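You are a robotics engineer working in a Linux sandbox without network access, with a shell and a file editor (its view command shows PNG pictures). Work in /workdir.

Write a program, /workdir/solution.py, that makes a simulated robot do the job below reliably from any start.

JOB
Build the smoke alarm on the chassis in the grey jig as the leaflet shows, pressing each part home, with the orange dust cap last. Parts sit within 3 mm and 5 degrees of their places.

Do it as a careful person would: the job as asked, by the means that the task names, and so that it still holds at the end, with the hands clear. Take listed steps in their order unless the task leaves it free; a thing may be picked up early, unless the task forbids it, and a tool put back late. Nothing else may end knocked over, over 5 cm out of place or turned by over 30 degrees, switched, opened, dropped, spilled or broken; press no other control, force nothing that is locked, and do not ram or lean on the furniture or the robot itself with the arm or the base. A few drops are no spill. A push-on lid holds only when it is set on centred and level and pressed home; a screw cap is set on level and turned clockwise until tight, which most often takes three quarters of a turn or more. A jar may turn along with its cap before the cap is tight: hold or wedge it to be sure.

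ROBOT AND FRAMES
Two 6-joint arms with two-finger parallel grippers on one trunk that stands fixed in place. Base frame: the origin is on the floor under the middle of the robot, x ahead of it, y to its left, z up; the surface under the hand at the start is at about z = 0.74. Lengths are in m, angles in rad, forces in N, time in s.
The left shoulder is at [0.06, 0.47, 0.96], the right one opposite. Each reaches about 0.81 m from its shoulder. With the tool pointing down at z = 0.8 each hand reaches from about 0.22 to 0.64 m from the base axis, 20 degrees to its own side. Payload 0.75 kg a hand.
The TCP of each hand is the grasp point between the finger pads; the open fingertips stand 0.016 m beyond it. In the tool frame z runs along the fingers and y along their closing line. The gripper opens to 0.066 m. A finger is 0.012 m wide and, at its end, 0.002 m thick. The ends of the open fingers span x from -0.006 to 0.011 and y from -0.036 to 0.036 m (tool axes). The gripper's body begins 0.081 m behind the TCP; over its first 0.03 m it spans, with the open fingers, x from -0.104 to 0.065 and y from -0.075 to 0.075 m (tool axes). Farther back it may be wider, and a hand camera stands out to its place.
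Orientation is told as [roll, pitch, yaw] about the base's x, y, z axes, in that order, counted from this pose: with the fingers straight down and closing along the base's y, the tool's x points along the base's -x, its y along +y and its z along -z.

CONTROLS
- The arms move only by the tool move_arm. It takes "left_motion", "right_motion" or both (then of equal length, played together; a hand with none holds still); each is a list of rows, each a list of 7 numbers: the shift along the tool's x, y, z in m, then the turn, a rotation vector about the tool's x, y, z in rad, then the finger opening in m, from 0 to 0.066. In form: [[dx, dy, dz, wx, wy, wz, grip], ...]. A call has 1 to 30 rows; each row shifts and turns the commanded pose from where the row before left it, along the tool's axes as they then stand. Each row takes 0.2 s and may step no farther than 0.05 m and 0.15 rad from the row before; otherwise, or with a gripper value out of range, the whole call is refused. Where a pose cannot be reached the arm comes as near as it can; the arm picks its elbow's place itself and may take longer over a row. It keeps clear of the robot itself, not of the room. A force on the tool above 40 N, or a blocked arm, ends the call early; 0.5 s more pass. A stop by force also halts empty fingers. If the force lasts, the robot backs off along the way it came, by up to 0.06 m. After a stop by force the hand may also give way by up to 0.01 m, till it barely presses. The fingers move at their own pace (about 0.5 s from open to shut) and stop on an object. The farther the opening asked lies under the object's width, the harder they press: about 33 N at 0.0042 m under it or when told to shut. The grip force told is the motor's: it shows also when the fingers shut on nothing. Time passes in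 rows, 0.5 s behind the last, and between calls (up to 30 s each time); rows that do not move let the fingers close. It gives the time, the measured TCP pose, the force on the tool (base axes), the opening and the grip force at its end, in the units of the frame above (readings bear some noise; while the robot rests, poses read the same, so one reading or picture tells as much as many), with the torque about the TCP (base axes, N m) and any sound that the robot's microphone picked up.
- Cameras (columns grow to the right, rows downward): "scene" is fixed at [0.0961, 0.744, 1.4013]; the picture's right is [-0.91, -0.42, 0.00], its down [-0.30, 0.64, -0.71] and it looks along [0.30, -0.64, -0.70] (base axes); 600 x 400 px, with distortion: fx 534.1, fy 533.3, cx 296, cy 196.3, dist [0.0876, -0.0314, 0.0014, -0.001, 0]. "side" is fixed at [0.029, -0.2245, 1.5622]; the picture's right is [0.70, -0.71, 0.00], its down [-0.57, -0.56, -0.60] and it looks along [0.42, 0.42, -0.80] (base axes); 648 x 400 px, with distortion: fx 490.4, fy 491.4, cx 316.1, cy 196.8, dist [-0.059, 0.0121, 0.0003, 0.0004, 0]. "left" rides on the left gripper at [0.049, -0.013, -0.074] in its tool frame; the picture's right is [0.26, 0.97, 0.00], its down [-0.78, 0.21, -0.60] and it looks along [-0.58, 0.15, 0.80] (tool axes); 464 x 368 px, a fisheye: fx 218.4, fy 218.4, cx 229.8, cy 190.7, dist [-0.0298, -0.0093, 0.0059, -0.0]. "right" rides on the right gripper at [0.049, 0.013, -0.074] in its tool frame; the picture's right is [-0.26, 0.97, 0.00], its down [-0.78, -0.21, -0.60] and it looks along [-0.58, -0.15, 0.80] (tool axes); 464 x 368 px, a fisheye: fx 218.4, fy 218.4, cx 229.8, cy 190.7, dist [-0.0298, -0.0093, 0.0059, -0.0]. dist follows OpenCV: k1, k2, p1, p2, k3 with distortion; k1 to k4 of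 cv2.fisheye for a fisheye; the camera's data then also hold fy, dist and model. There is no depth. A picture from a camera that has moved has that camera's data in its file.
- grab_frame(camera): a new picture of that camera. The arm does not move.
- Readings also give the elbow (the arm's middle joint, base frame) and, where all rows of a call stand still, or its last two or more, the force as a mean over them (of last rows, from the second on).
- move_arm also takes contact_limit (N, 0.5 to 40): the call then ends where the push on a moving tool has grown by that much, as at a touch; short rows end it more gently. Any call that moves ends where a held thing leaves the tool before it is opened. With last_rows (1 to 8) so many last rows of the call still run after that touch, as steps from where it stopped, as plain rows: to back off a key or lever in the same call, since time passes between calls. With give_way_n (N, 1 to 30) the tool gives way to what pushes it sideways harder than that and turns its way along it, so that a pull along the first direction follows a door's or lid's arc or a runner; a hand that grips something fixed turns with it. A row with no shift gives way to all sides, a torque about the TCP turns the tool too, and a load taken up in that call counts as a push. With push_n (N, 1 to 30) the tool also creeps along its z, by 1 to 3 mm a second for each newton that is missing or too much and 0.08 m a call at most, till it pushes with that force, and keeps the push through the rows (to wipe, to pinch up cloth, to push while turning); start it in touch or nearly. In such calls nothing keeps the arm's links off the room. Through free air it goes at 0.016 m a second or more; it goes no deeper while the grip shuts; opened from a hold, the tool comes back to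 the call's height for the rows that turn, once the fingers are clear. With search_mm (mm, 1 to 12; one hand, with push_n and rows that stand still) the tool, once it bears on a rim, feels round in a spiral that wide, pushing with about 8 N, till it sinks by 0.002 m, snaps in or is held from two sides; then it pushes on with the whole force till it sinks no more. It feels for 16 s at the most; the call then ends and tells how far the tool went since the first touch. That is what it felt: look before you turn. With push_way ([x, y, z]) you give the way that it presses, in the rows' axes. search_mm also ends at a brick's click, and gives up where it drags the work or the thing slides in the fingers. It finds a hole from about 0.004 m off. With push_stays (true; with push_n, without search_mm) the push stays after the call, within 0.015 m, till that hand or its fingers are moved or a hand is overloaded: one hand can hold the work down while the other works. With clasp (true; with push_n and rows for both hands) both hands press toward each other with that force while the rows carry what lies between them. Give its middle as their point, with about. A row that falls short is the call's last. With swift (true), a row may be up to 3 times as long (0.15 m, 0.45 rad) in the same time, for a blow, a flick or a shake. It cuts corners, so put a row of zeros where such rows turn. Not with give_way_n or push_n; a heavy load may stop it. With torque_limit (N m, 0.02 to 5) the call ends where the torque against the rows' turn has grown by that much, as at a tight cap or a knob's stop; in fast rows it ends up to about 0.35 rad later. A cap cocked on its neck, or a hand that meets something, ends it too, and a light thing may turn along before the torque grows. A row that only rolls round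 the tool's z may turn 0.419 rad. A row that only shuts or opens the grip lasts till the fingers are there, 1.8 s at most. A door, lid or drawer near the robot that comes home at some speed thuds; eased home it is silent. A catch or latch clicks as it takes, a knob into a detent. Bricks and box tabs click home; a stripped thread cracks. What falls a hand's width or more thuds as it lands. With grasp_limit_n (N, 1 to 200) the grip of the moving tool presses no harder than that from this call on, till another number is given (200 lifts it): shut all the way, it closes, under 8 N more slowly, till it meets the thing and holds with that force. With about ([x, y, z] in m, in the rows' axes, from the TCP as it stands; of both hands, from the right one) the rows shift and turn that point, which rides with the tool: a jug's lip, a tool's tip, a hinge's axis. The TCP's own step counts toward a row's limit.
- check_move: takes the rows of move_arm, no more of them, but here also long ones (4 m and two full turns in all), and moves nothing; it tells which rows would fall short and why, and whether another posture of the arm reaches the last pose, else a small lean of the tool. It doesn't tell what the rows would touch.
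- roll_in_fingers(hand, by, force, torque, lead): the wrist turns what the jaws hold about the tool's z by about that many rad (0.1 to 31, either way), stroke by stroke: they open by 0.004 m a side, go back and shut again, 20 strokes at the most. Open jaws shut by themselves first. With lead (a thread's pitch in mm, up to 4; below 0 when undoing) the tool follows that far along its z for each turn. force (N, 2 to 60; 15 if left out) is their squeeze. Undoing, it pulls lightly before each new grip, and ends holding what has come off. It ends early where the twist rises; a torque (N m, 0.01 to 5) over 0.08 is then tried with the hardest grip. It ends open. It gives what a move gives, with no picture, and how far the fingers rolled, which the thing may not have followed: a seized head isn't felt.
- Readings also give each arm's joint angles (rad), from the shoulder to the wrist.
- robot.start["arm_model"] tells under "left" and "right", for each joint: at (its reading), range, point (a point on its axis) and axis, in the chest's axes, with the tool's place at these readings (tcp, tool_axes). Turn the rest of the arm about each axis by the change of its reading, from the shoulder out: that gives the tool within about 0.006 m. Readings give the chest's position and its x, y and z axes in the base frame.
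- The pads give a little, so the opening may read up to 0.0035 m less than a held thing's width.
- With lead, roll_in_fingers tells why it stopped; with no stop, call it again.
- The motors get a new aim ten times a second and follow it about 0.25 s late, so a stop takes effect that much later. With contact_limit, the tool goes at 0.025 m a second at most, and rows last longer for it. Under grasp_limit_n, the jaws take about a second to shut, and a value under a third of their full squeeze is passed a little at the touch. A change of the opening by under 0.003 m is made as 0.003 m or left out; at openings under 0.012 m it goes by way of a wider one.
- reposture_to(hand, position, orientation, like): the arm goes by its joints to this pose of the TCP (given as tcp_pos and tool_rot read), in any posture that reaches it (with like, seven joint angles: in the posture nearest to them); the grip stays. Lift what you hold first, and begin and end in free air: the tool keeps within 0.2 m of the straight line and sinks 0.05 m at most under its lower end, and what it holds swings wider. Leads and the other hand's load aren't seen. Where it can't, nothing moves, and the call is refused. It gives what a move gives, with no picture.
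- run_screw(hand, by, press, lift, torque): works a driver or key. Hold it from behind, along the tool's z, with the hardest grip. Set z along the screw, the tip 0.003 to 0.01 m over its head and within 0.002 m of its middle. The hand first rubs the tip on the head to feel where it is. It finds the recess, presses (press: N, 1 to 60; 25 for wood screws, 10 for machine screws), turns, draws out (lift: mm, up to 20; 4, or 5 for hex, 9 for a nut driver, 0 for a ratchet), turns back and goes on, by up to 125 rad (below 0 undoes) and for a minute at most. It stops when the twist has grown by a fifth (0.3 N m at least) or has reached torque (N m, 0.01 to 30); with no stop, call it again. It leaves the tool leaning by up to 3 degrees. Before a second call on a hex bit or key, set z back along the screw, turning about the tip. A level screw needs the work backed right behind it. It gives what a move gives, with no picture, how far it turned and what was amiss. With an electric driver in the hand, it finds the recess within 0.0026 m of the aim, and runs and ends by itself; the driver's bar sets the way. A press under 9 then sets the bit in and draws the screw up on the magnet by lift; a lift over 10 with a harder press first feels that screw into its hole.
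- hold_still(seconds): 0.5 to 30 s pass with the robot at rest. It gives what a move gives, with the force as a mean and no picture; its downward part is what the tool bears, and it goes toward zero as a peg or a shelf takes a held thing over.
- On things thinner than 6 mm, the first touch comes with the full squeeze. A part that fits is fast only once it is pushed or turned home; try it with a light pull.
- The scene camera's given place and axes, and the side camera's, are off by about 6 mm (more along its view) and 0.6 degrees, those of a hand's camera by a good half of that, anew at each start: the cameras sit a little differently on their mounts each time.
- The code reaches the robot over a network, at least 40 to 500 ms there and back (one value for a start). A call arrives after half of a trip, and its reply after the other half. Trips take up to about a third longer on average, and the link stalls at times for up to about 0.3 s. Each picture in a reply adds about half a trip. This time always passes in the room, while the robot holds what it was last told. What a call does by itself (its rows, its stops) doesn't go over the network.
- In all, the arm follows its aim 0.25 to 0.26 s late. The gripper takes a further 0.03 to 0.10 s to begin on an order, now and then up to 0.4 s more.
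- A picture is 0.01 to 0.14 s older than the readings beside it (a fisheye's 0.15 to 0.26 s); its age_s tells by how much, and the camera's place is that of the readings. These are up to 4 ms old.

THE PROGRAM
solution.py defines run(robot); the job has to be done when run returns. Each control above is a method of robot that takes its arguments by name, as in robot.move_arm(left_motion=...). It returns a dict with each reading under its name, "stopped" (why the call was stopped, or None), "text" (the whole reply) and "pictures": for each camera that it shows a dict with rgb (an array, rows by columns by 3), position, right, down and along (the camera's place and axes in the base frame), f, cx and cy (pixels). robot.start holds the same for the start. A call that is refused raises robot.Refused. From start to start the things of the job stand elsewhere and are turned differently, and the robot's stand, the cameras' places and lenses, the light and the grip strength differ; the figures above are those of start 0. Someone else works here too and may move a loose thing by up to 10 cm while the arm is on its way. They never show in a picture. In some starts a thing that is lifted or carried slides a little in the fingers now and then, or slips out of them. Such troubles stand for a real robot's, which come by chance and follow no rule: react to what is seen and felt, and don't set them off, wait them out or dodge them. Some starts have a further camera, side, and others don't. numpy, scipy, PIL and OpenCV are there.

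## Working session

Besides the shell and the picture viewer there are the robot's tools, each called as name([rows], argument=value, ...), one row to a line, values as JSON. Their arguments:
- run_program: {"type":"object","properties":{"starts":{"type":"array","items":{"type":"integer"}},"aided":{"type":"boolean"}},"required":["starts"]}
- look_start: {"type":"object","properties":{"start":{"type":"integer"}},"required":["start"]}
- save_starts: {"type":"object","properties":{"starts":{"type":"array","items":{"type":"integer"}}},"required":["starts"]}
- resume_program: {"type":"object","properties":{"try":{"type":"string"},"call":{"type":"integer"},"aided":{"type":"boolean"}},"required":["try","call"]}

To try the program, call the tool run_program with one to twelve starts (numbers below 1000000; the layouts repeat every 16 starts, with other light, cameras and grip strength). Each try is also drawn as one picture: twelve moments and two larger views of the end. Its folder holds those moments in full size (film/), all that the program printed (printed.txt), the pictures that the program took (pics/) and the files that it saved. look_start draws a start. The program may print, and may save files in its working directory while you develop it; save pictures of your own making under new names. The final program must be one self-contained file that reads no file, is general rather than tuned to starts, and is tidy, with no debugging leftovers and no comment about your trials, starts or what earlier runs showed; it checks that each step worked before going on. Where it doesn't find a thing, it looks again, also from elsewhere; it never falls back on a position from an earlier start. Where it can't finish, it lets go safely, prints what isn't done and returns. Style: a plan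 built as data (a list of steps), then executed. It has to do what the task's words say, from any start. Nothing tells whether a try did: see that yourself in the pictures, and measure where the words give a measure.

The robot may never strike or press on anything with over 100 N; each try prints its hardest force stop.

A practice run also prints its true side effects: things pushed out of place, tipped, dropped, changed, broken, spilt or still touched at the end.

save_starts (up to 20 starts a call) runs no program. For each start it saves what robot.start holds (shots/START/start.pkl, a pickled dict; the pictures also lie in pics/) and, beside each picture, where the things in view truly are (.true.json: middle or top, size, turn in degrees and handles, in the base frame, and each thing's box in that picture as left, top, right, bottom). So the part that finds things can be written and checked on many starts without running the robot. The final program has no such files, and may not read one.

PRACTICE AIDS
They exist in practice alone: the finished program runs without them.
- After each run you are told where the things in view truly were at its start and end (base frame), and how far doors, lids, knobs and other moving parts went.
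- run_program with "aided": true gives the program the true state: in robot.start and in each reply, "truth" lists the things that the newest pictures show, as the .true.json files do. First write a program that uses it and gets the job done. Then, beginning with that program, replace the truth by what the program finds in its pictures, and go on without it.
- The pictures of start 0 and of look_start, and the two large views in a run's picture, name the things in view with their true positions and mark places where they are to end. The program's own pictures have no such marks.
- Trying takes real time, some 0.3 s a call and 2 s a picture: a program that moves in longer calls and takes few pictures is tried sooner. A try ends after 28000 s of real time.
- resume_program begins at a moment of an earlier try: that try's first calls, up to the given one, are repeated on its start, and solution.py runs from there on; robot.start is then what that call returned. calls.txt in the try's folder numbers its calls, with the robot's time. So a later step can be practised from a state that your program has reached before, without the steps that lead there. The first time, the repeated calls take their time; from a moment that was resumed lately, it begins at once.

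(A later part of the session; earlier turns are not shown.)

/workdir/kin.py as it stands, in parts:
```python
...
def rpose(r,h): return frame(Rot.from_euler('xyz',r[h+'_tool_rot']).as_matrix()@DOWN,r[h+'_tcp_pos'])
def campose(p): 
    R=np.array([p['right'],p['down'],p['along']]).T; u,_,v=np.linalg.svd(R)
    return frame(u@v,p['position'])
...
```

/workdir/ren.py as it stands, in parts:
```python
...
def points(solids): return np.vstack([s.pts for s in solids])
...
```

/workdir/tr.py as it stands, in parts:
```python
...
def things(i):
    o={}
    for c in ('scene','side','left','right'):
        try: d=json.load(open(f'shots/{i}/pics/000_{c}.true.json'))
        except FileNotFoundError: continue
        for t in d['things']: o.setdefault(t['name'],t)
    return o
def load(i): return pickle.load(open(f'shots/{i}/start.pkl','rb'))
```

```bash
mkdir -p /workdir/src && cd /workdir/src && cat > a_geometry.py <<'E'
import itertools
from dataclasses import dataclass, field

import cv2
import numpy as np
from scipy.spatial import ConvexHull
from scipy.spatial.transform import Rotation

cv2.setNumThreads(1)

# ---------------------------------------------------------------- geometry

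MM = 1e-3
DEG = np.pi / 180
UP = np.array([0.0, 0.0, 1.0])
DOWN = np.diag([-1.0, 1.0, -1.0])
TABLE = 0.74


def turn(axis, angle):
    """Rotation about one coordinate axis; takes arrays of angles too."""
    angle = np.asarray(angle, float)
    i, j = (axis + 1) % 3, (axis + 2) % 3
    R = np.zeros(angle.shape + (3, 3))
    R[..., axis, axis] = 1
    R[..., i, i] = R[..., j, j] = np.cos(angle)
    R[..., j, i] = np.sin(angle)
    R[..., i, j] = -np.sin(angle)
    return R


def rx(angle):
    return turn(0, angle)


def ry(angle):
    return turn(1, angle)


def rz(angle):
    return turn(2, angle)


def expm(vector):
    return cv2.Rodrigues(np.asarray(vector, float))[0]


def logm(R):
    return Rotation.from_matrix(R).as_rotvec()


def norm(vector):
    return np.linalg.norm(vector, axis=-1)


def angle_between(a, b):
    return np.arctan2(norm(np.cross(a, b)), np.dot(a, b))


def swing(a, b):
    """The smallest rotation that takes direction a to direction b."""
    axis = np.cross(a, b)
    if norm(axis) < 1e-9:
        axis = np.cross(a, [0.6, 0.48, 0.64])
    return expm(axis / norm(axis) * angle_between(a, b))


def frame(R=np.eye(3), p=(0, 0, 0)):
    R, p = np.asarray(R), np.asarray(p)
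    T = np.zeros(np.broadcast_shapes(R.shape[:-2], p.shape[:-1]) + (4, 4))
    T[..., :3, :3], T[..., :3, 3], T[..., 3, 3] = R, p, 1
    return T


def inv(T):
    return frame(T[:3, :3].T, -T[:3, :3].T @ T[:3, 3])


def apply(T, points):
    return np.asarray(points) @ T[:3, :3].T + T[:3, 3]


def shifted(T, by):
    return frame(p=by) @ T


def raised(T, by):
    return shifted(T, by * UP)


def moved(T, step, pivot):
    """T after a step of three shifts and three turns about the pivot."""
    R = expm(step[3:])
    return frame(R, pivot + step[:3] - R @ pivot) @ T


def step_to(T, origin, pivot):
    """The step about the pivot that takes origin to T."""
    D = T @ inv(origin)
    return np.r_[apply(D, pivot) - pivot, logm(D[:3, :3])]


def spread(metres, degrees):
    """Covariance of a pose from one or three deviations of place and of turn."""
    return np.diag(np.r_[np.ones(3) * metres, np.ones(3) * degrees * DEG] ** 2)


# ---------------------------------------------------------------- kinematics

SIDE = {"left": -1, "right": 1}
UPPER_ARM = np.array([0.06, 0.0, 0.3])
FOREARM = 0.3
WRIST_TO_TCP = 0.1997
WRIST_AXES = np.array([[0.0, 0, 1], [0, 1, 0], [-1, 0, 0]])


def shoulder(side):
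    return np.array([0.06, -SIDE[side] * 0.47, 0.96])


def forward(side, q):
    """The TCP for joint angles: waist, shoulder, elbow, forearm, wrist, roll."""
    upper = rz(q[0]) @ ry(q[1])
    fore = upper @ ry(q[2] - np.pi / 2)
    R = fore @ rx(q[3]) @ ry(q[4]) @ rx(q[5]) @ WRIST_AXES
    return frame(R, shoulder(side) + upper @ UPPER_ARM + FOREARM * fore[:, 0] + WRIST_TO_TCP * R[:, 2])


def inverse(side, T):
    """Joint angles for one or many TCP poses, and the wrist's distance from the shoulder."""
    wrist = T[..., :3, 3] - WRIST_TO_TCP * T[..., :3, 2] - shoulder(side)
    reach, upper, crook = norm(wrist), norm(UPPER_ARM), np.arctan2(UPPER_ARM[0], UPPER_ARM[2])
    lift = np.arccos(np.clip((upper ** 2 + reach ** 2 - FOREARM ** 2) / (2 * upper * reach), -1, 1))
    bend = np.arccos(np.clip((upper ** 2 + FOREARM ** 2 - reach ** 2) / (2 * upper * FOREARM), -1, 1))
    waist = np.arctan2(wrist[..., 1], wrist[..., 0])
    pitch = np.arccos(wrist[..., 2] / reach) - lift - crook
    elbow = np.pi - bend + crook
    M = np.swapaxes(rz(waist) @ ry(pitch + elbow - np.pi / 2), -1, -2) @ T[..., :3, :3] @ WRIST_AXES.T
    return np.stack([waist, pitch, elbow, np.arctan2(M[..., 1, 0], -M[..., 2, 0]),
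                     np.arccos(np.clip(M[..., 0, 0], -1, 1)), np.arctan2(M[..., 0, 1], M[..., 0, 2])], -1), reach


def jacobian(pose_at, at, pivot):
    """Steps about the pivot for a unit change of each argument of pose_at."""
    base, columns = inv(pose_at(at)), []
    for nudge in np.eye(len(at)) * 1e-6:
        D = pose_at(at + nudge) @ base
        columns.append(np.r_[apply(D, pivot) - pivot, D[2, 1], D[0, 2], D[1, 0]] / 1e-6)
    return np.array(columns).T
E
cat > b_vision.py <<'E'
from a_geometry import *  # dev

# ---------------------------------------------------------------- cameras and drawing


class Lens:
    """Projection of one camera."""

    def __init__(self, picture):
        self.fisheye = picture.get("model") == "fisheye"
        self.focal = np.array([picture["f"], picture.get("fy", picture["f"])])
        self.centre = np.array([picture["cx"], picture["cy"]])
        self.k = np.r_[picture.get("dist", []), np.zeros(5)]
        self.size = picture["rgb"].shape[1::-1]
        self.grids = {}
        self.clear = self.rays(1)[2] > (np.cos(1.07) if self.fisheye else 0)

    def distort(self, xy):
        k, x, y = self.k, xy[..., 0], xy[..., 1]
        r2 = np.minimum(x * x + y * y, 3 if self.fisheye else 1)
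        if self.fisheye:
            return xy * (1 + r2 * (k[0] + r2 * (k[1] + r2 * (k[2] + r2 * k[3]))))[..., None]
        scale = 1 + r2 * (k[0] + r2 * (k[1] + r2 * k[4]))
        return np.stack([x * scale + 2 * k[2] * x * y + k[3] * (r2 + 2 * x * x),
                         y * scale + 2 * k[3] * x * y + k[2] * (r2 + 2 * y * y)], -1)

    def project(self, X):
        r = norm(X[..., :2]) + 1e-12
        scale = np.arctan2(r, X[..., 2]) / r if self.fisheye else 1 / np.maximum(X[..., 2], 1e-3)
        return self.centre + self.focal * self.distort(X[..., :2] * scale[..., None])

    def unproject(self, pixels):
        xy = seen = (pixels - self.centre) / self.focal
        for _ in range(6):
            xy = xy + seen - self.distort(xy)
        r = norm(xy)[..., None] + 1e-12
        angle = r if self.fisheye else np.arctan(r)
        return np.concatenate([xy / r * np.sin(angle), np.cos(angle)], -1)

    def rays(self, fine):
        """Ray directions, fine by fine to a pixel."""
        if fine not in self.grids:
            grid = np.meshgrid(*[(np.arange(n * fine) + 0.5) / fine - 0.5 for n in self.size])
            self.grids[fine] = np.ascontiguousarray(self.unproject(np.stack(grid, -1)).transpose(2, 0, 1), np.float32)
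        return self.grids[fine]

    def window(self, X, margin, within=None):
        """Pixel box round the points, or None if they are out of view."""
        x0, y0, x1, y1 = within or (0, 0, *self.size)
        pixels = self.project(X)
        low = np.floor(pixels.min(0) - margin).astype(int)
        high = np.ceil(pixels.max(0) + margin + 1).astype(int)
        box = max(low[0], x0), max(low[1], y0), min(high[0], x1), min(high[1], y1)
        return box if box[2] > box[0] and box[3] > box[1] else None

    def flow(self, X, pivot):
        """Pixel motion of points for each part of a step about the pivot."""
        pixels = self.project(X)
        shift = np.stack([(self.project(X + 1e-5 * axis) - pixels) / 1e-5 for axis in np.eye(3)], -1)
        return np.concatenate([shift, np.cross((X - pivot)[:, None], shift)], -1)


class Convex:
    """A convex solid from its corners in mm."""

    def __init__(self, corners, colour):
        corners = np.array(corners, float) * MM
        planes = ConvexHull(corners).equations
        planes = planes[np.unique(planes.round(4) + 0.0, axis=0, return_index=True)[1]]
        self.normals, self.offsets = planes[:, :3].astype(np.float32), -planes[:, 3]
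        self.colours = [colour] * len(planes)
        self.points = np.unique(((corners[:, None] + corners) / 2).reshape(-1, 3), axis=0)

    def hits(self, eye, rays):
        gap = (self.offsets - self.normals @ eye).astype(np.float32)
        front = np.flatnonzero(gap < 0)
        if len(front):
            nearness = self.normals @ rays / gap[:, None]
            entry = nearness[front].min(0)
            hit = np.flatnonzero(entry > np.maximum(nearness[gap >= 0].max(0), 0))
            face = front[nearness[:, hit][front].argmin(0)]
            yield hit, 1 / entry[hit], face, self.normals[face].T


class Lathe:
    """A profile of (r, z) in mm turned about z, solid on its left, with one colour a segment."""

    def __init__(self, profile, colours, at=(0, 0, 0), R=np.eye(3), holes=(), arc=None):
        self.profile = np.array(profile, np.float32) * MM
        self.colours = colours if isinstance(colours, list) else [colours] * (len(profile) - 1)
        self.at, self.R, self.holes, self.arc = np.array(at) * MM, R, np.array(holes) * MM, arc
        angles = np.arange(16) * np.pi / 8 if arc is None else np.linspace(-arc, arc, 5)
        ring = [(r * np.cos(a), r * np.sin(a), z) for a in angles for r, z in self.profile]
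        self.points = np.unique(np.array(ring) @ R.T + self.at, axis=0)

    def hits(self, eye, rays):
        ex, ey, ez = (self.R.T @ (eye - self.at)).astype(np.float32)
        dx, dy, dz = self.R.T.astype(np.float32) @ rays
        aa, bb, cc = dx * dx + dy * dy, ex * dx + ey * dy, ex * ex + ey * ey
        for face, ((r0, z0), (r1, z1)) in enumerate(zip(self.profile, self.profile[1:])):
            if z0 == z1:
                if (ez - z0) * (r0 - r1) <= 0:
                    continue
                t = (z0 - ez) / dz
                level, low, high = cc + t * (2 * bb + t * aa), min(r0, r1) ** 2, max(r0, r1) ** 2
            else:
                slope = (r1 - r0) / (z1 - z0)
                e = r0 + slope * (ez - z0)
                a, b = aa - slope * slope * dz * dz, bb - slope * e * dz
                t = (-b - np.sign(z1 - z0) * np.sqrt(b * b - a * (cc - e * e))) / a
                level, low, high = ez + t * dz, min(z0, z1), max(z0, z1)
            hit = np.flatnonzero((t > 0) & (level >= low) & (level <= high))
            t = t[hit]
            x, y = ex + t * dx[hit], ey + t * dy[hit]
            keep = np.abs(np.arctan2(y, x)) < self.arc if self.arc else np.ones(len(hit), bool)
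            for hx, hy, radius in self.holes:
                keep &= np.hypot(x - hx, y - hy) > radius
            hit, t, x, y = hit[keep], t[keep], x[keep], y[keep]
            length = np.hypot(r1 - r0, z1 - z0)
            out = (z1 - z0) / length / (np.hypot(x, y) + 1e-9)
            normals = np.stack([x * out, y * out, np.full(len(hit), (r0 - r1) / length)])
            yield hit, t, np.full(len(hit), face), self.R @ normals


class Canvas:
    """Depth, face and shade of solids drawn into a window of a picture."""

    def __init__(self, view, window, fine, under=None):
        self.view, self.window, self.fine = view, window, fine
        shape = (window[3] - window[1]) * fine, (window[2] - window[0]) * fine
        self.depth = under.depth.copy() if under else np.full(shape, 9, np.float32)
        self.face = under.face.copy() if under else np.zeros(shape, np.int32)
        self.shade = under.shade.copy() if under else np.ones(shape, np.float32)
        self.colours = list(under.colours) if under else [(0, 0, 0)]

    def draw(self, bodies):
        """Bodies are pairs of solids and their pose in the camera's frame."""
        lens, fine, (x0, y0) = self.view.lens, self.fine, self.window[:2]
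        index = np.arange(self.depth.size).reshape(self.depth.shape)
        depth, face, shade = self.depth.ravel(), self.face.ravel(), self.shade.ravel()
        for solids, T in bodies:
            back = inv(T)
            light = back[:3, :3] @ self.view.up
            for solid in solids:
                first = len(self.colours)
                self.colours += solid.colours
                box = lens.window(apply(T, solid.points), 2, self.window)
                if box is None:
                    continue
                a, b, c, d = np.array(box) * fine
                rays = back[:3, :3].astype(np.float32) @ lens.rays(fine)[:, b:d, a:c].reshape(3, -1)
                cells = index[b - y0 * fine:d - y0 * fine, a - x0 * fine:c - x0 * fine].ravel()
                with np.errstate(divide="ignore", invalid="ignore"):
                    for hit, t, faces, normals in solid.hits(back[:3, 3], rays):
                        nearer = t < depth[cells[hit]]
                        at = cells[hit][nearer]
                        depth[at], face[at] = t[nearer], first + faces[nearer]
                        shade[at] = np.maximum(0.62 + 0.38 * light @ normals[:, nearer], 0.4)
        return self

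    def crop(self, image):
        x0, y0, x1, y1 = self.window
        return image[y0:y1, x0:x1]

    def sample(self, layer):
        return layer[self.fine // 2::self.fine, self.fine // 2::self.fine]

    def soften(self, layer):
        """A finely drawn layer as the lens would show it."""
        if self.fine > 1:
            layer = cv2.resize(layer, None, fx=1 / self.fine, fy=1 / self.fine, interpolation=cv2.INTER_AREA)
        return blur(layer, SHARPNESS)

    def image(self, colours):
        return self.soften(np.take(colours, self.face, axis=0) * self.shade[..., None])

    def cover(self, first=1):
        return self.soften((self.face >= first).astype(np.float32))


SHARPNESS = 0.7


def blur(image, sigma):
    return cv2.GaussianBlur(image, (0, 0), sigma)


def band(image, sigma):
    return blur(image, sigma) - blur(image, 2.5 * sigma + 2.5)


def disc(radius):
    return cv2.getStructuringElement(cv2.MORPH_ELLIPSE, (2 * int(radius) + 1,) * 2)


def points_of(bodies):
    return np.vstack([apply(T, solid.points) for solids, T in bodies for solid in solids])


def placed(T, bodies):
    return [(solids, T @ local) for solids, local in bodies]


# ---------------------------------------------------------------- matching models to pictures

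COARSE = (2.5, 5, 0.002)
MEDIUM = (1.2, 3, 0.02)
FINE = (0.5, 2, 0.2)


@dataclass
class Fit:
    """A model's pose in a camera's frame, what the picture tells of it, and how well it matches."""
    pose: np.ndarray
    information: np.ndarray = field(default_factory=lambda: np.zeros((6, 6)))
    edges: float = 0.0
    colour: float = 0.0

    @property
    def score(self):
        return max(self.edges, 0) * max(self.colour, 0)


class Matcher:
    """Fits one model to a picture, with other models in front of it and behind it."""

    def __init__(self, view, bodies, pose, others, margin, axis=None):
        self.view, self.bodies, self.axis = view, bodies, axis
        self.points = points_of(bodies)
        self.middle = (self.points.min(0) + self.points.max(0)) / 2
        window = view.lens.window(apply(pose, self.points), margin)
        self.visible = window is not None and min(window[2] - window[0], window[3] - window[1]) > 12
        if self.visible:
            fine = 1 if (window[2] - window[0]) * (window[3] - window[1]) > 22000 else 2
            self.behind = Canvas(view, window, fine).draw(others)
            self.first = len(self.behind.colours)
            self.real = self.behind.crop(view.rgb).astype(np.float32)
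            self.valid = self.behind.crop(view.lens.clear)
            self.inside = cv2.erode(self.valid.astype(np.uint8), np.ones((7, 7)), borderValue=0) > 0

    def drawn(self, pose):
        return Canvas(self.view, self.behind.window, self.behind.fine, self.behind).draw(placed(pose, self.bodies))

    def backdrop(self, cover, reach):
        """The picture with everything that is modelled painted over from its surroundings."""
        free = (cv2.dilate(cover, disc(reach - 1)) < 0.03) & self.valid
        weight = free.astype(np.float32)
        kept = self.real * weight[..., None]
        mean = kept.sum((0, 1)) / weight.sum() if free.any() else self.real.mean((0, 1))
        sigma = 1 + 0.6 * reach
        filled = (blur(kept, sigma) + 1e-4 * mean) / (blur(weight, sigma) + 1e-4)[..., None]
        return np.where(free[..., None], self.real, filled)

    def paint(self, canvas, reach, freedom):
        """What the picture should show, with each face's colour adapted to the light."""
        cover = canvas.cover()
        self.ground = self.backdrop(cover, reach)
        ground = self.ground * (1 - cover)[..., None]
        rest = (self.real - ground) * self.valid[..., None]
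        colours = np.array(canvas.colours, np.float32)
        image = canvas.image(colours) * self.valid[..., None]
        gain = (rest * image).sum((0, 1)) / ((image * image).sum((0, 1)) + 1e-3)
        gain = np.clip(np.clip(gain, 0.85 * gain.mean(), 1.15 * gain.mean()), 0.5, 1.7)
        self.nominal = colours = colours * gain
        image *= gain
        faces, shade = canvas.sample(canvas.face).ravel(), (canvas.sample(canvas.shade) * self.valid).ravel()
        area = np.bincount(faces, shade * shade, len(colours))[:, None]
        for _ in range(2):
            missing = blur(rest - image, SHARPNESS).reshape(-1, 3)
            pull = np.stack([np.bincount(faces, channel * shade, len(colours)) for channel in missing.T], 1)
            change = (pull + (self.nominal - colours) / freedom) / (area + 1 / freedom)
            colours = np.clip(colours + change, 0, 400).astype(np.float32)
            colours[0] = 0
            image = canvas.image(colours) * self.valid[..., None]
        self.adapted = colours
        return np.where(self.valid[..., None], ground + image, self.real)

    def slide(self, pose, reach):
        """Shifts the model across the picture to where it matches best."""
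        lens = self.view.lens
        window = lens.window(apply(pose, self.points), 6)
        if window is None:
            return pose, 0.0
        canvas = Canvas(self.view, window, 1).draw(placed(pose, self.bodies))
        shown = (canvas.face > 0) & canvas.crop(lens.clear)
        if shown.sum() < 10:
            return pose, 0.0
        x0, y0, x1, y1 = self.behind.window
        hidden = self.behind.sample(self.behind.depth) < np.median(canvas.depth[shown]) - 0.01
        usable = cv2.erode((self.valid & ~hidden).astype(np.uint8), np.ones((5, 5)))
        if not usable.any():
            return pose, 0.0
        ground = np.median(self.real[usable > 0], 0)
        picture = np.zeros((lens.size[1] + 2 * reach, lens.size[0] + 2 * reach, 3), np.float32)
        picture[y0 + reach:y1 + reach, x0 + reach:x1 + reach] = (
            band(np.where(usable[..., None] > 0, self.real, ground), 1.0) * usable[..., None])
        picture = picture[window[1]:window[3] + 2 * reach, window[0]:window[2] + 2 * reach]
        near = cv2.dilate(shown.astype(np.float32), np.ones((7, 7)))
        model = canvas.image(np.array(canvas.colours, np.float32)) + ground * (1 - canvas.cover())[..., None]
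        model = band(model, 1.0) * near[..., None]
        power = (model * model).sum() + 1e-3
        energy = np.maximum(cv2.matchTemplate((picture * picture).sum(-1), near, cv2.TM_CCORR), 0)
        match = cv2.matchTemplate(picture, model, cv2.TM_CCORR) / np.sqrt(power * (energy + 0.1 * power))
        best = np.array(np.unravel_index(match.argmax(), match.shape)[::-1]) - reach
        pixel = np.argwhere(shown).mean(0)[::-1] + window[:2]
        before, after = lens.unproject(np.array([pixel, pixel + best]))
        return shifted(pose, (after - before) * np.median(canvas.depth[shown])), float(match.max())

    def align(self, pose, expected, covariance, levels):
        """Moves the model until its edges lie on those of the picture."""
        lens, fit = self.view.lens, Fit(pose)
        corner, prior, pivot = self.behind.window[:2], np.linalg.inv(covariance), apply(expected, self.middle)
        for sigma, reach, freedom in levels:
            start = pose
            canvas = self.drawn(start)
            model, real = band(self.paint(canvas, reach, freedom), sigma), band(self.real, sigma)
            gx, gy = cv2.Scharr(model, -1, 1, 0, scale=1 / 32), cv2.Scharr(model, -1, 0, 1, scale=1 / 32)
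            strength = (gx * gx + gy * gy).sum(-1)
            depth, kernel = canvas.sample(canvas.depth), disc(2 + 1.3 * sigma)
            mine = canvas.sample(canvas.face) >= self.first
            own = cv2.erode(np.where(mine, depth, 9).astype(np.float32), kernel)
            other = cv2.erode(np.where(mine, 9, depth).astype(np.float32), kernel)
            v, u = np.nonzero((own < other) & self.inside & (strength > (1 + sigma) ** -2))
            if len(u) < 12:
                return Fit(pose)
            stride = max(1, len(u) // 3000)
            v, u = v[::stride], u[::stride]
            distance = np.where(mine & (depth < own + 0.004), depth, own)[v, u]
            X = (lens.rays(1)[:, v + corner[1], u + corner[0]] * distance).T.astype(float)
            flow = lens.flow(X, pivot)
            if self.axis is not None:
                axis = start[:3, :3] @ self.axis
                flow[..., 3:] -= (flow[..., 3:] @ axis)[..., None] * axis
            J = gx[v, u][:, :, None] * flow[:, None, 0] + gy[v, u][:, :, None] * flow[:, None, 1]
            wanted = model[v, u]
            for _ in range(6):
                pixels = (lens.project(apply(pose @ inv(start), X)) - corner).astype(np.float32)
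                seen = cv2.remap(real, pixels[:, :1], pixels[:, 1:], cv2.INTER_LINEAR, None, cv2.BORDER_REPLICATE)[:, 0]
                error = ((seen - wanted) ** 2).sum(1)
                noise = np.median(error) + 1
                weight = stride / (1 + error / (4 * noise + 0.5 * strength[v, u])) / (13 * noise * (1 + sigma) ** 2)
                weighted = (J * weight[:, None, None]).reshape(-1, 6).T
                information = weighted @ J.reshape(-1, 6)
                pull = weighted @ (wanted - seen).ravel() - prior @ step_to(pose, expected, pivot)
                step = np.linalg.solve(information + prior, pull)
                pose = moved(pose, step, pivot)
                if np.abs(flow[::10] @ step).max() < 0.03:
                    break
            fit = Fit(pose, information, likeness(seen, wanted))
        fit.colour = self.colour_match(canvas)
        return fit

    def colour_match(self, canvas):
        """How well the model's own colours explain what differs from a picture without it."""
        mine = (canvas.cover(self.first) > 0.5) & self.valid
        if not mine.any():
            return 0.0
        without = self.behind.image(self.adapted) + self.ground * (1 - self.behind.cover())[..., None]
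        model = canvas.image(self.nominal) + self.ground * (1 - canvas.cover())[..., None]
        seen, wanted = (self.real - without)[mine], (model - without)[mine]
        return likeness(seen, wanted) * min(1.0, 1.5 * np.linalg.norm(seen) / (np.linalg.norm(wanted) + 1e-6))


def likeness(a, b):
    return float((a * b).sum() / np.sqrt((a * a).sum() * (b * b).sum() + 1e-6))
E
cat > c_models.py <<'E'
from b_vision import *  # dev

# ---------------------------------------------------------------- the things of the job, in mm

WHITE, GREY, DARK, BLACK = (175, 172, 182), (66, 68, 72), (48, 50, 54), (30, 31, 35)
RED, ORANGE, YELLOW, BRASS = (145, 28, 28), (200, 85, 25), (175, 140, 30), (165, 125, 30)
GREEN, BLUE, STEEL = (32, 82, 52), (35, 70, 155), (170, 170, 170)


def prism(outline, z0, z1, colour):
    return Convex([(x, y, z) for x, y in outline for z in (z0, z1)], colour)


def block(x, y, width, depth, z0, z1, colour):
    return prism([(x + i * width / 2, y + j * depth / 2) for i in (-1, 1) for j in (-1, 1)], z0, z1, colour)


def rod(x, y, radius, z0, z1, colour):
    return Lathe([(0, z0), (radius, z0), (radius, z1), (0, z1)], colour, (x, y, 0))


def tube(x, y, inner, outer, z0, z1, colour):
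    return Lathe([(inner, z0), (outer, z0), (outer, z1), (inner, z1), (inner, z0)], colour, (x, y, 0))


def chassis_solids():
    return [
        block(0, 0, 124.9, 114.9, 0, 7.8, GREY), block(0, 0, 164, 24.3, 0, 4, GREY),
        rod(-72.2, 0, 4.3, 4, 6.5, STEEL), rod(72.2, 0, 4.3, 4, 6.5, STEEL),
        Lathe([(50.5, 14.3), (50.5, 17.4), (47, 17.4), (47, 23.8), (44.1, 23.8), (44.1, 17.9), (0, 17.9)], WHITE),
        *[block(x, 0, 4.1, 40, 17, 20.6, WHITE) for x in (-32, 0, 28)],
        *[block(x, 29.75, 5.4, 2.7, 17, 23.7, WHITE) for x in (-21, 15)],
        Lathe([(3.1, 17), (3.1, 24.2), (0.8, 26.9), (0, 26.9)], WHITE, (34.5, 22.4, 0)),
        tube(-19.55, -33.85, 3.4, 5, 17, 29.2, [DARK, DARK, GREY, (22, 22, 24)]),
        tube(19.55, -33.85, 3.4, 5, 17, 29.2, [RED, RED, (165, 40, 38), (65, 10, 10)]),
        *[rod(x, -33.85, 3.4, 17.9, 18.4, BLACK) for x in (-19.55, 19.55)],
        block(0, -48.85, 3.7, 3.7, 14.3, 17.6, RED)]


def board_solids():
    outline = [(-39.5, -17.2), (-39.5, 17), (-31.4, 27.3), (22.1, 27.3), (39.8, 10.1), (39.8, -17.2),
               (31.8, -27.3), (-31.5, -27.3)]
    chips = [(-13.7, 23.3, 5.6, 2.7), (8.1, 23.7, 7.7, 2.5), (-11.7, -23.5, 8.4, 4), (4.1, -23.8, 3.5, 2.8),
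             (14, -22.9, 4.6, 4.8)]
    solids = [prism(outline, 0, 1.6, GREEN), tube(0, 0, 17.5, 19.3, 1, 3.2, BLACK),
              tube(30.3, 0, 8.4, 9.5, 1, 5.4, BLACK), block(-30.2, 0, 12, 36.4, 1, 2.7, DARK),
              block(-30.2, 18.9, 10.4, 0.9, 1, 14.5, RED), block(-30.2, -18.9, 10.4, 0.9, 1, 14.5, STEEL)]
    solids += [block(-30.2 + x, y, 2.2, 3.5, 1, 7.8, BLACK) for x in (-9.8, 9.8) for y in (-10.9, 10.9)]
    solids += [block(*chip, 1, 3.8, DARK) for chip in chips]
    for y, colour in ((-6.74, YELLOW), (6.74, BLUE)):
        for side in (-1, 1):
            solids += [block(side * 6.95, y, 1.6, 11.5, 1, 5.5, colour),
                       block(0, y + side * 5, 12.3, 1.6, 1, 5.5, colour)]
    return solids


def optic_solids(colour):
    return [block(0, 0, 12, 8, 0, 16, colour), Lathe([(2.1, 0), (0, 0)], BLACK, (0, -4.1, 11), rx(np.pi / 2))]


def cover_solids():
    holes = [(-19.7, -33.8, 5.4), (19.5, -33.8, 4)]
    return [
        Lathe([(50.5, 0), (50.5, 24.6), (48.7, 27.7), (23.8, 29.7), (23.8, 47.4), (21.7, 49), (0, 49)], WHITE,
              holes=holes),
        block(0, 0, 33.9, 18.8, 48, 49.1, (130, 45, 48)), block(0, -50.1, 3.8, 1.2, 0.7, 19.8, RED),
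        *[block(0, y, 22.8, 4.5, 48, 49.15, (165, 100, 105)) for y in (-3.4, 3.4)],
        *[Lathe([(r, 28), (r, 26.5), (r, 15), (0, 15)], [WHITE, BLACK, BLACK], (x, y, 0)) for x, y, r in holes],
        *[Lathe([(r + 0.6, 29.8), (r - 0.6, 29.8)], BLACK, arc=14 * DEG) for r in (32.9, 36.3, 39.8)]]


def cup_solids(radius, inner, height, colours):
    """A round part that is open at the bottom."""
    return [Lathe([(0, height - 2), (inner, height - 2), (inner, 0), (radius, 0), (radius, height), (0, height)],
                  colours)]


def finger_solids(gap):
    """Both fingers in the hand's frame, whose origin lies between the very tips."""
    pieces = [[(-5, 0, 2), (5, 0, 2), (16.4, -54.1, 18.8), (7.2, -59.4, 20.4), (0, -14.9, 6.6)],
              [(-5, 0, 2), (0, 0, 2), (0.5, -14.9, 6.6), (-24.7, -72.9, 24.7), (-29.7, -70.8, 24)],
              [(16.4, -54.1, 18.8), (24.4, -63.7, 19.8), (24.7, -71, 18.5), (19.9, -76.5, 18.5), (18, -67, 18.5),
               (7.2, -59.4, 18.8)],
              [(-23.7, -72.9, 18.5), (16.8, -72.9, 18.5), (-23.7, -96, 18.5), (16.8, -96, 18.5)]]
    inner = gap / MM / 2 + 0.2
    return [Convex([(x, side * (inner - 0.096 * z + out), z) for x, z, thick in piece for out in (0, thick)],
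                   (30, 29, 29)) for piece in pieces for side in (-1, 1)]


STANDING, ON_HEAD, ON_BACK, ON_FACE, ON_LEFT, ON_RIGHT = (
    np.array(down, float) for down in ((0, 0, -1), (0, 0, 1), (0, 1, 0), (0, -1, 0), (-1, 0, 0), (1, 0, 0)))
ROUND_RESTS = STANDING, ON_BACK, ON_HEAD
BOX_RESTS = ON_BACK, STANDING, ON_FACE, ON_LEFT, ON_RIGHT, ON_HEAD


@dataclass(eq=False)
class Kind:
    """A sort of part: how it looks and rests, and where the fingers take it."""
    name: str
    solids: list
    rests: tuple
    round: bool = False
    width: float = 0
    pinch: tuple = (0, 0, 0)
    closings: tuple = tuple(range(0, 360, 15))
    squeeze: float = 200

    def __post_init__(self):
        self.points = points_of([(self.solids, frame())])
        self.middle = (self.points.min(0) + self.points.max(0)) / 2
        self.radius = norm(self.points - self.middle).max()

    def resting(self, down, yaw, place, support=TABLE):
        """The pose with that side down on a level support."""
        R = rz(yaw) @ swing(down, -UP)
        height = ((self.points - self.middle) @ down).max()
        return frame(R, np.r_[place[:2], support + height] - R @ self.middle)


CHASSIS = Kind("chassis", chassis_solids(), (STANDING,))
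BOARD = Kind("circuit board", board_solids(), (STANDING,), False, 38.7, (-30.2, 0, 8), (0, 180))
SENSOR = Kind("yellow sensor", optic_solids(YELLOW), BOX_RESTS, False, 12, (0, -0.8, 10), (90, 270))
EMITTER = Kind("blue emitter", optic_solids(BLUE), BOX_RESTS, False, 12, (0, -0.8, 10), (90, 270))
CELL = Kind("cell", [Lathe([(0, -16.6), (8, -16.6), (8, 8.3), (8, 15.9), (2.3, 15.9), (2.3, 17), (0, 17)],
                           [(190, 190, 192)] * 2 + [RED] * 2 + [STEEL] * 2)],
            (ON_BACK, STANDING), True, 16, (0, 0, 0))
HORN = Kind("horn", [Lathe([(0, 0), (8, 0), (8, 14), (2, 14), (0, 14)], [BRASS] * 3 + [BLACK])],
            ROUND_RESTS, True, 16, (0, 0, 8.5))
CHAMBER = Kind("smoke chamber", cup_solids(17, 15.5, 25.7, [(15, 15, 16)] * 2 + [BLACK, (20, 20, 22), (40, 41, 46)]),
               ROUND_RESTS, True, 34, (0, 0, 16))
SCREEN = Kind("insect screen", [tube(0, 0, 17.5, 19, 0, 19, [(150,) * 3, (100, 95, 88), (150,) * 3, (85, 80, 72)])],
              (STANDING, ON_BACK), True, 38, (0, 0, 11))
PIPE = Kind("light pipe", [rod(0, 0, 2.9, 0, 31, (165, 30, 28))], (STANDING, ON_BACK), True, 6, (0, 0, 20))
PLUNGER = Kind("test plunger", [Lathe([(0, 0), (3, 0), (3, 12.4), (4.5, 12.4), (4.5, 32), (0, 32)], GREY)],
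               ROUND_RESTS, True, 9, (0, 0, 22))
COVER = Kind("cover", cover_solids(), (STANDING,), False, 47.6, (0, 0, 39))
CAP = Kind("dust cap", cup_solids(27, 24.5, 20.8, ORANGE), ROUND_RESTS, True, 54, (0, 0, 11))
E
```

```text
(no output)
```

```bash
cd /workdir && python - <<'E'
from show import *
np.set_printoptions(precision=2,suppress=True,linewidth=170)
D={h:[] for h in SIDE}
for i in range(16):
    s=load(i)
    for h in SIDE:
        M=inv(rpose(s,h))@campose(s['pictures'][h]); D[h].append(np.r_[M[:3,3]*1000,logm(M[:3,:3])*1000,s['pictures'][h]['f'],s['pictures'][h]['cx']])
for h in SIDE: print(np.mean(D[h],0),np.std(D[h],0))
for i in range(16):
    T=things(i); c=T.get('alarm chassis',{'centre':[0,0,0]})['centre']
    for n in ('alarm leaflet','red tape gun'):
        if n in T: t=T[n]; print(i,n[-7:],((np.array(t['centre'])-c)*1000).round(),np.array(t['size'])*1000,t['yaw'],t['tilt'],end=' | ')
    s=load(i); print(s['pictures']['scene']['position'])
print(s['arm_model']['left'])
E
cat runs/007_start13/calls.txt | head -5
```

```text
[  48.55  -12.76  -73.05 -543.82 -418.92 1264.05  218.4   229.8 ] [0.26 0.21 0.19 1.21 0.98 1.02 0.   0.  ]
[  48.48   13.19  -73.51 -448.28 -582.53 1759.04  218.4   229.8 ] [0.69 0.63 0.18 1.48 1.02 0.98 0.   0.  ]
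0 leaflet [251.  -1. 115.] [420. 193. 265.] -89.0 0 | 0 ape gun [-46. 372.  11.] [307. 125.  58.] 5.0 0 | [0.1  0.74 1.4 ]
1 leaflet [237.  83. 115.] [420. 193. 265.] -93.0 0 | 1 ape gun [-46. 372.  11.] [307. 125.  58.] 5.0 0 | [0.21 0.77 1.35]
2 leaflet [262.  31. 115.] [420. 193. 265.] -93.0 0 | 2 ape gun [-46. 372.  11.] [307. 125.  58.] 5.0 0 | [ 0.77 -0.31  1.58]
[ 0.34 -0.57  1.35]
4 ape gun [-47. 372.  11.] [307. 125.  58.] 5.0 0 | [ 0.81 -0.42  1.55]
[ 0.07 -0.43  1.59]
6 leaflet [228.  35. 115.] [420. 193. 265.] -90.0 0 | [0.15 0.74 1.35]
7 ape gun [-47. 372.  11.] [307. 125.  58.] 5.0 0 | [0.14 0.77 1.4 ]
[ 0.04 -0.43  1.57]
[0.3  0.7  1.35]
10 ape gun [-46. 372.  11.] [307. 125.  58.] 5.0 0 | [-0.18 -0.43  1.35]
[-0.09 -0.41  1.31]
[0.08 0.74 1.41]
13 leaflet [246.  54. 115.] [420. 193. 265.] -90.0 0 | 13 ape gun [-47. 372.  11.] [307. 125.  58.] 5.0 0 | [0.01 0.8  1.34]
14 ape gun [-46. 372.  11.] [307. 125.  58.] 5.0 0 | [ 0.65 -0.34  1.58]
15 leaflet [237. -24. 115.] [420. 193. 265.] -94.0 0 | 15 ape gun [-46. 372.  11.] [307. 125.  58.] 5.0 0 | [0.19 0.78 1.34]
{'at': [0.71663, 0.1782, 0.0, 1.54915, 0.00157, 1.43501, 0.71454], 'range': [[-3.05433, 3.05433], [-1.81514, 1.22173], [0.0, 0.0], [0.03491, 3.10669], [-3.05433, 3.05433], [-1.8326, 2.19911], [-3.05433, 3.05433]], 'point': [[0.06, 0.47, -0.048], [0.06, 0.47, 0.0], [0.06, 0.47, 0.0], [0.1443, 0.3966, 0.2847], [0.2933, 0.2668, 0.2535], [0.3677, 0.2019, 0.2379], [0.366, 0.2033, 0.1332]], 'axis': [[0.0, 0.0, -1.0], [0.6568, 0.7541, 0.0], [0.0, 0.0, 0.0], [0.6568, 0.7541, 0.0], [-0.7448, 0.6488, 0.1559], [0.6566, 0.7542, -0.0015], [0.0167, -0.0125, 0.9998]], 'slides': [False, False, False, False, False, False, False], 'tcp': [0.3645, 0.2044, 0.0382], 'tool_axes': [[-0.9999, 0.001, 0.0159], [0.0012, 0.9999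, 0.0125], [-0.0159, 0.0125, -0.9998]]}
1 2.1 s move_arm
2 4.9 s move_arm
3 5.1 s grab_frame
4 8.6 s move_arm
5 10.4 s move_arm
```

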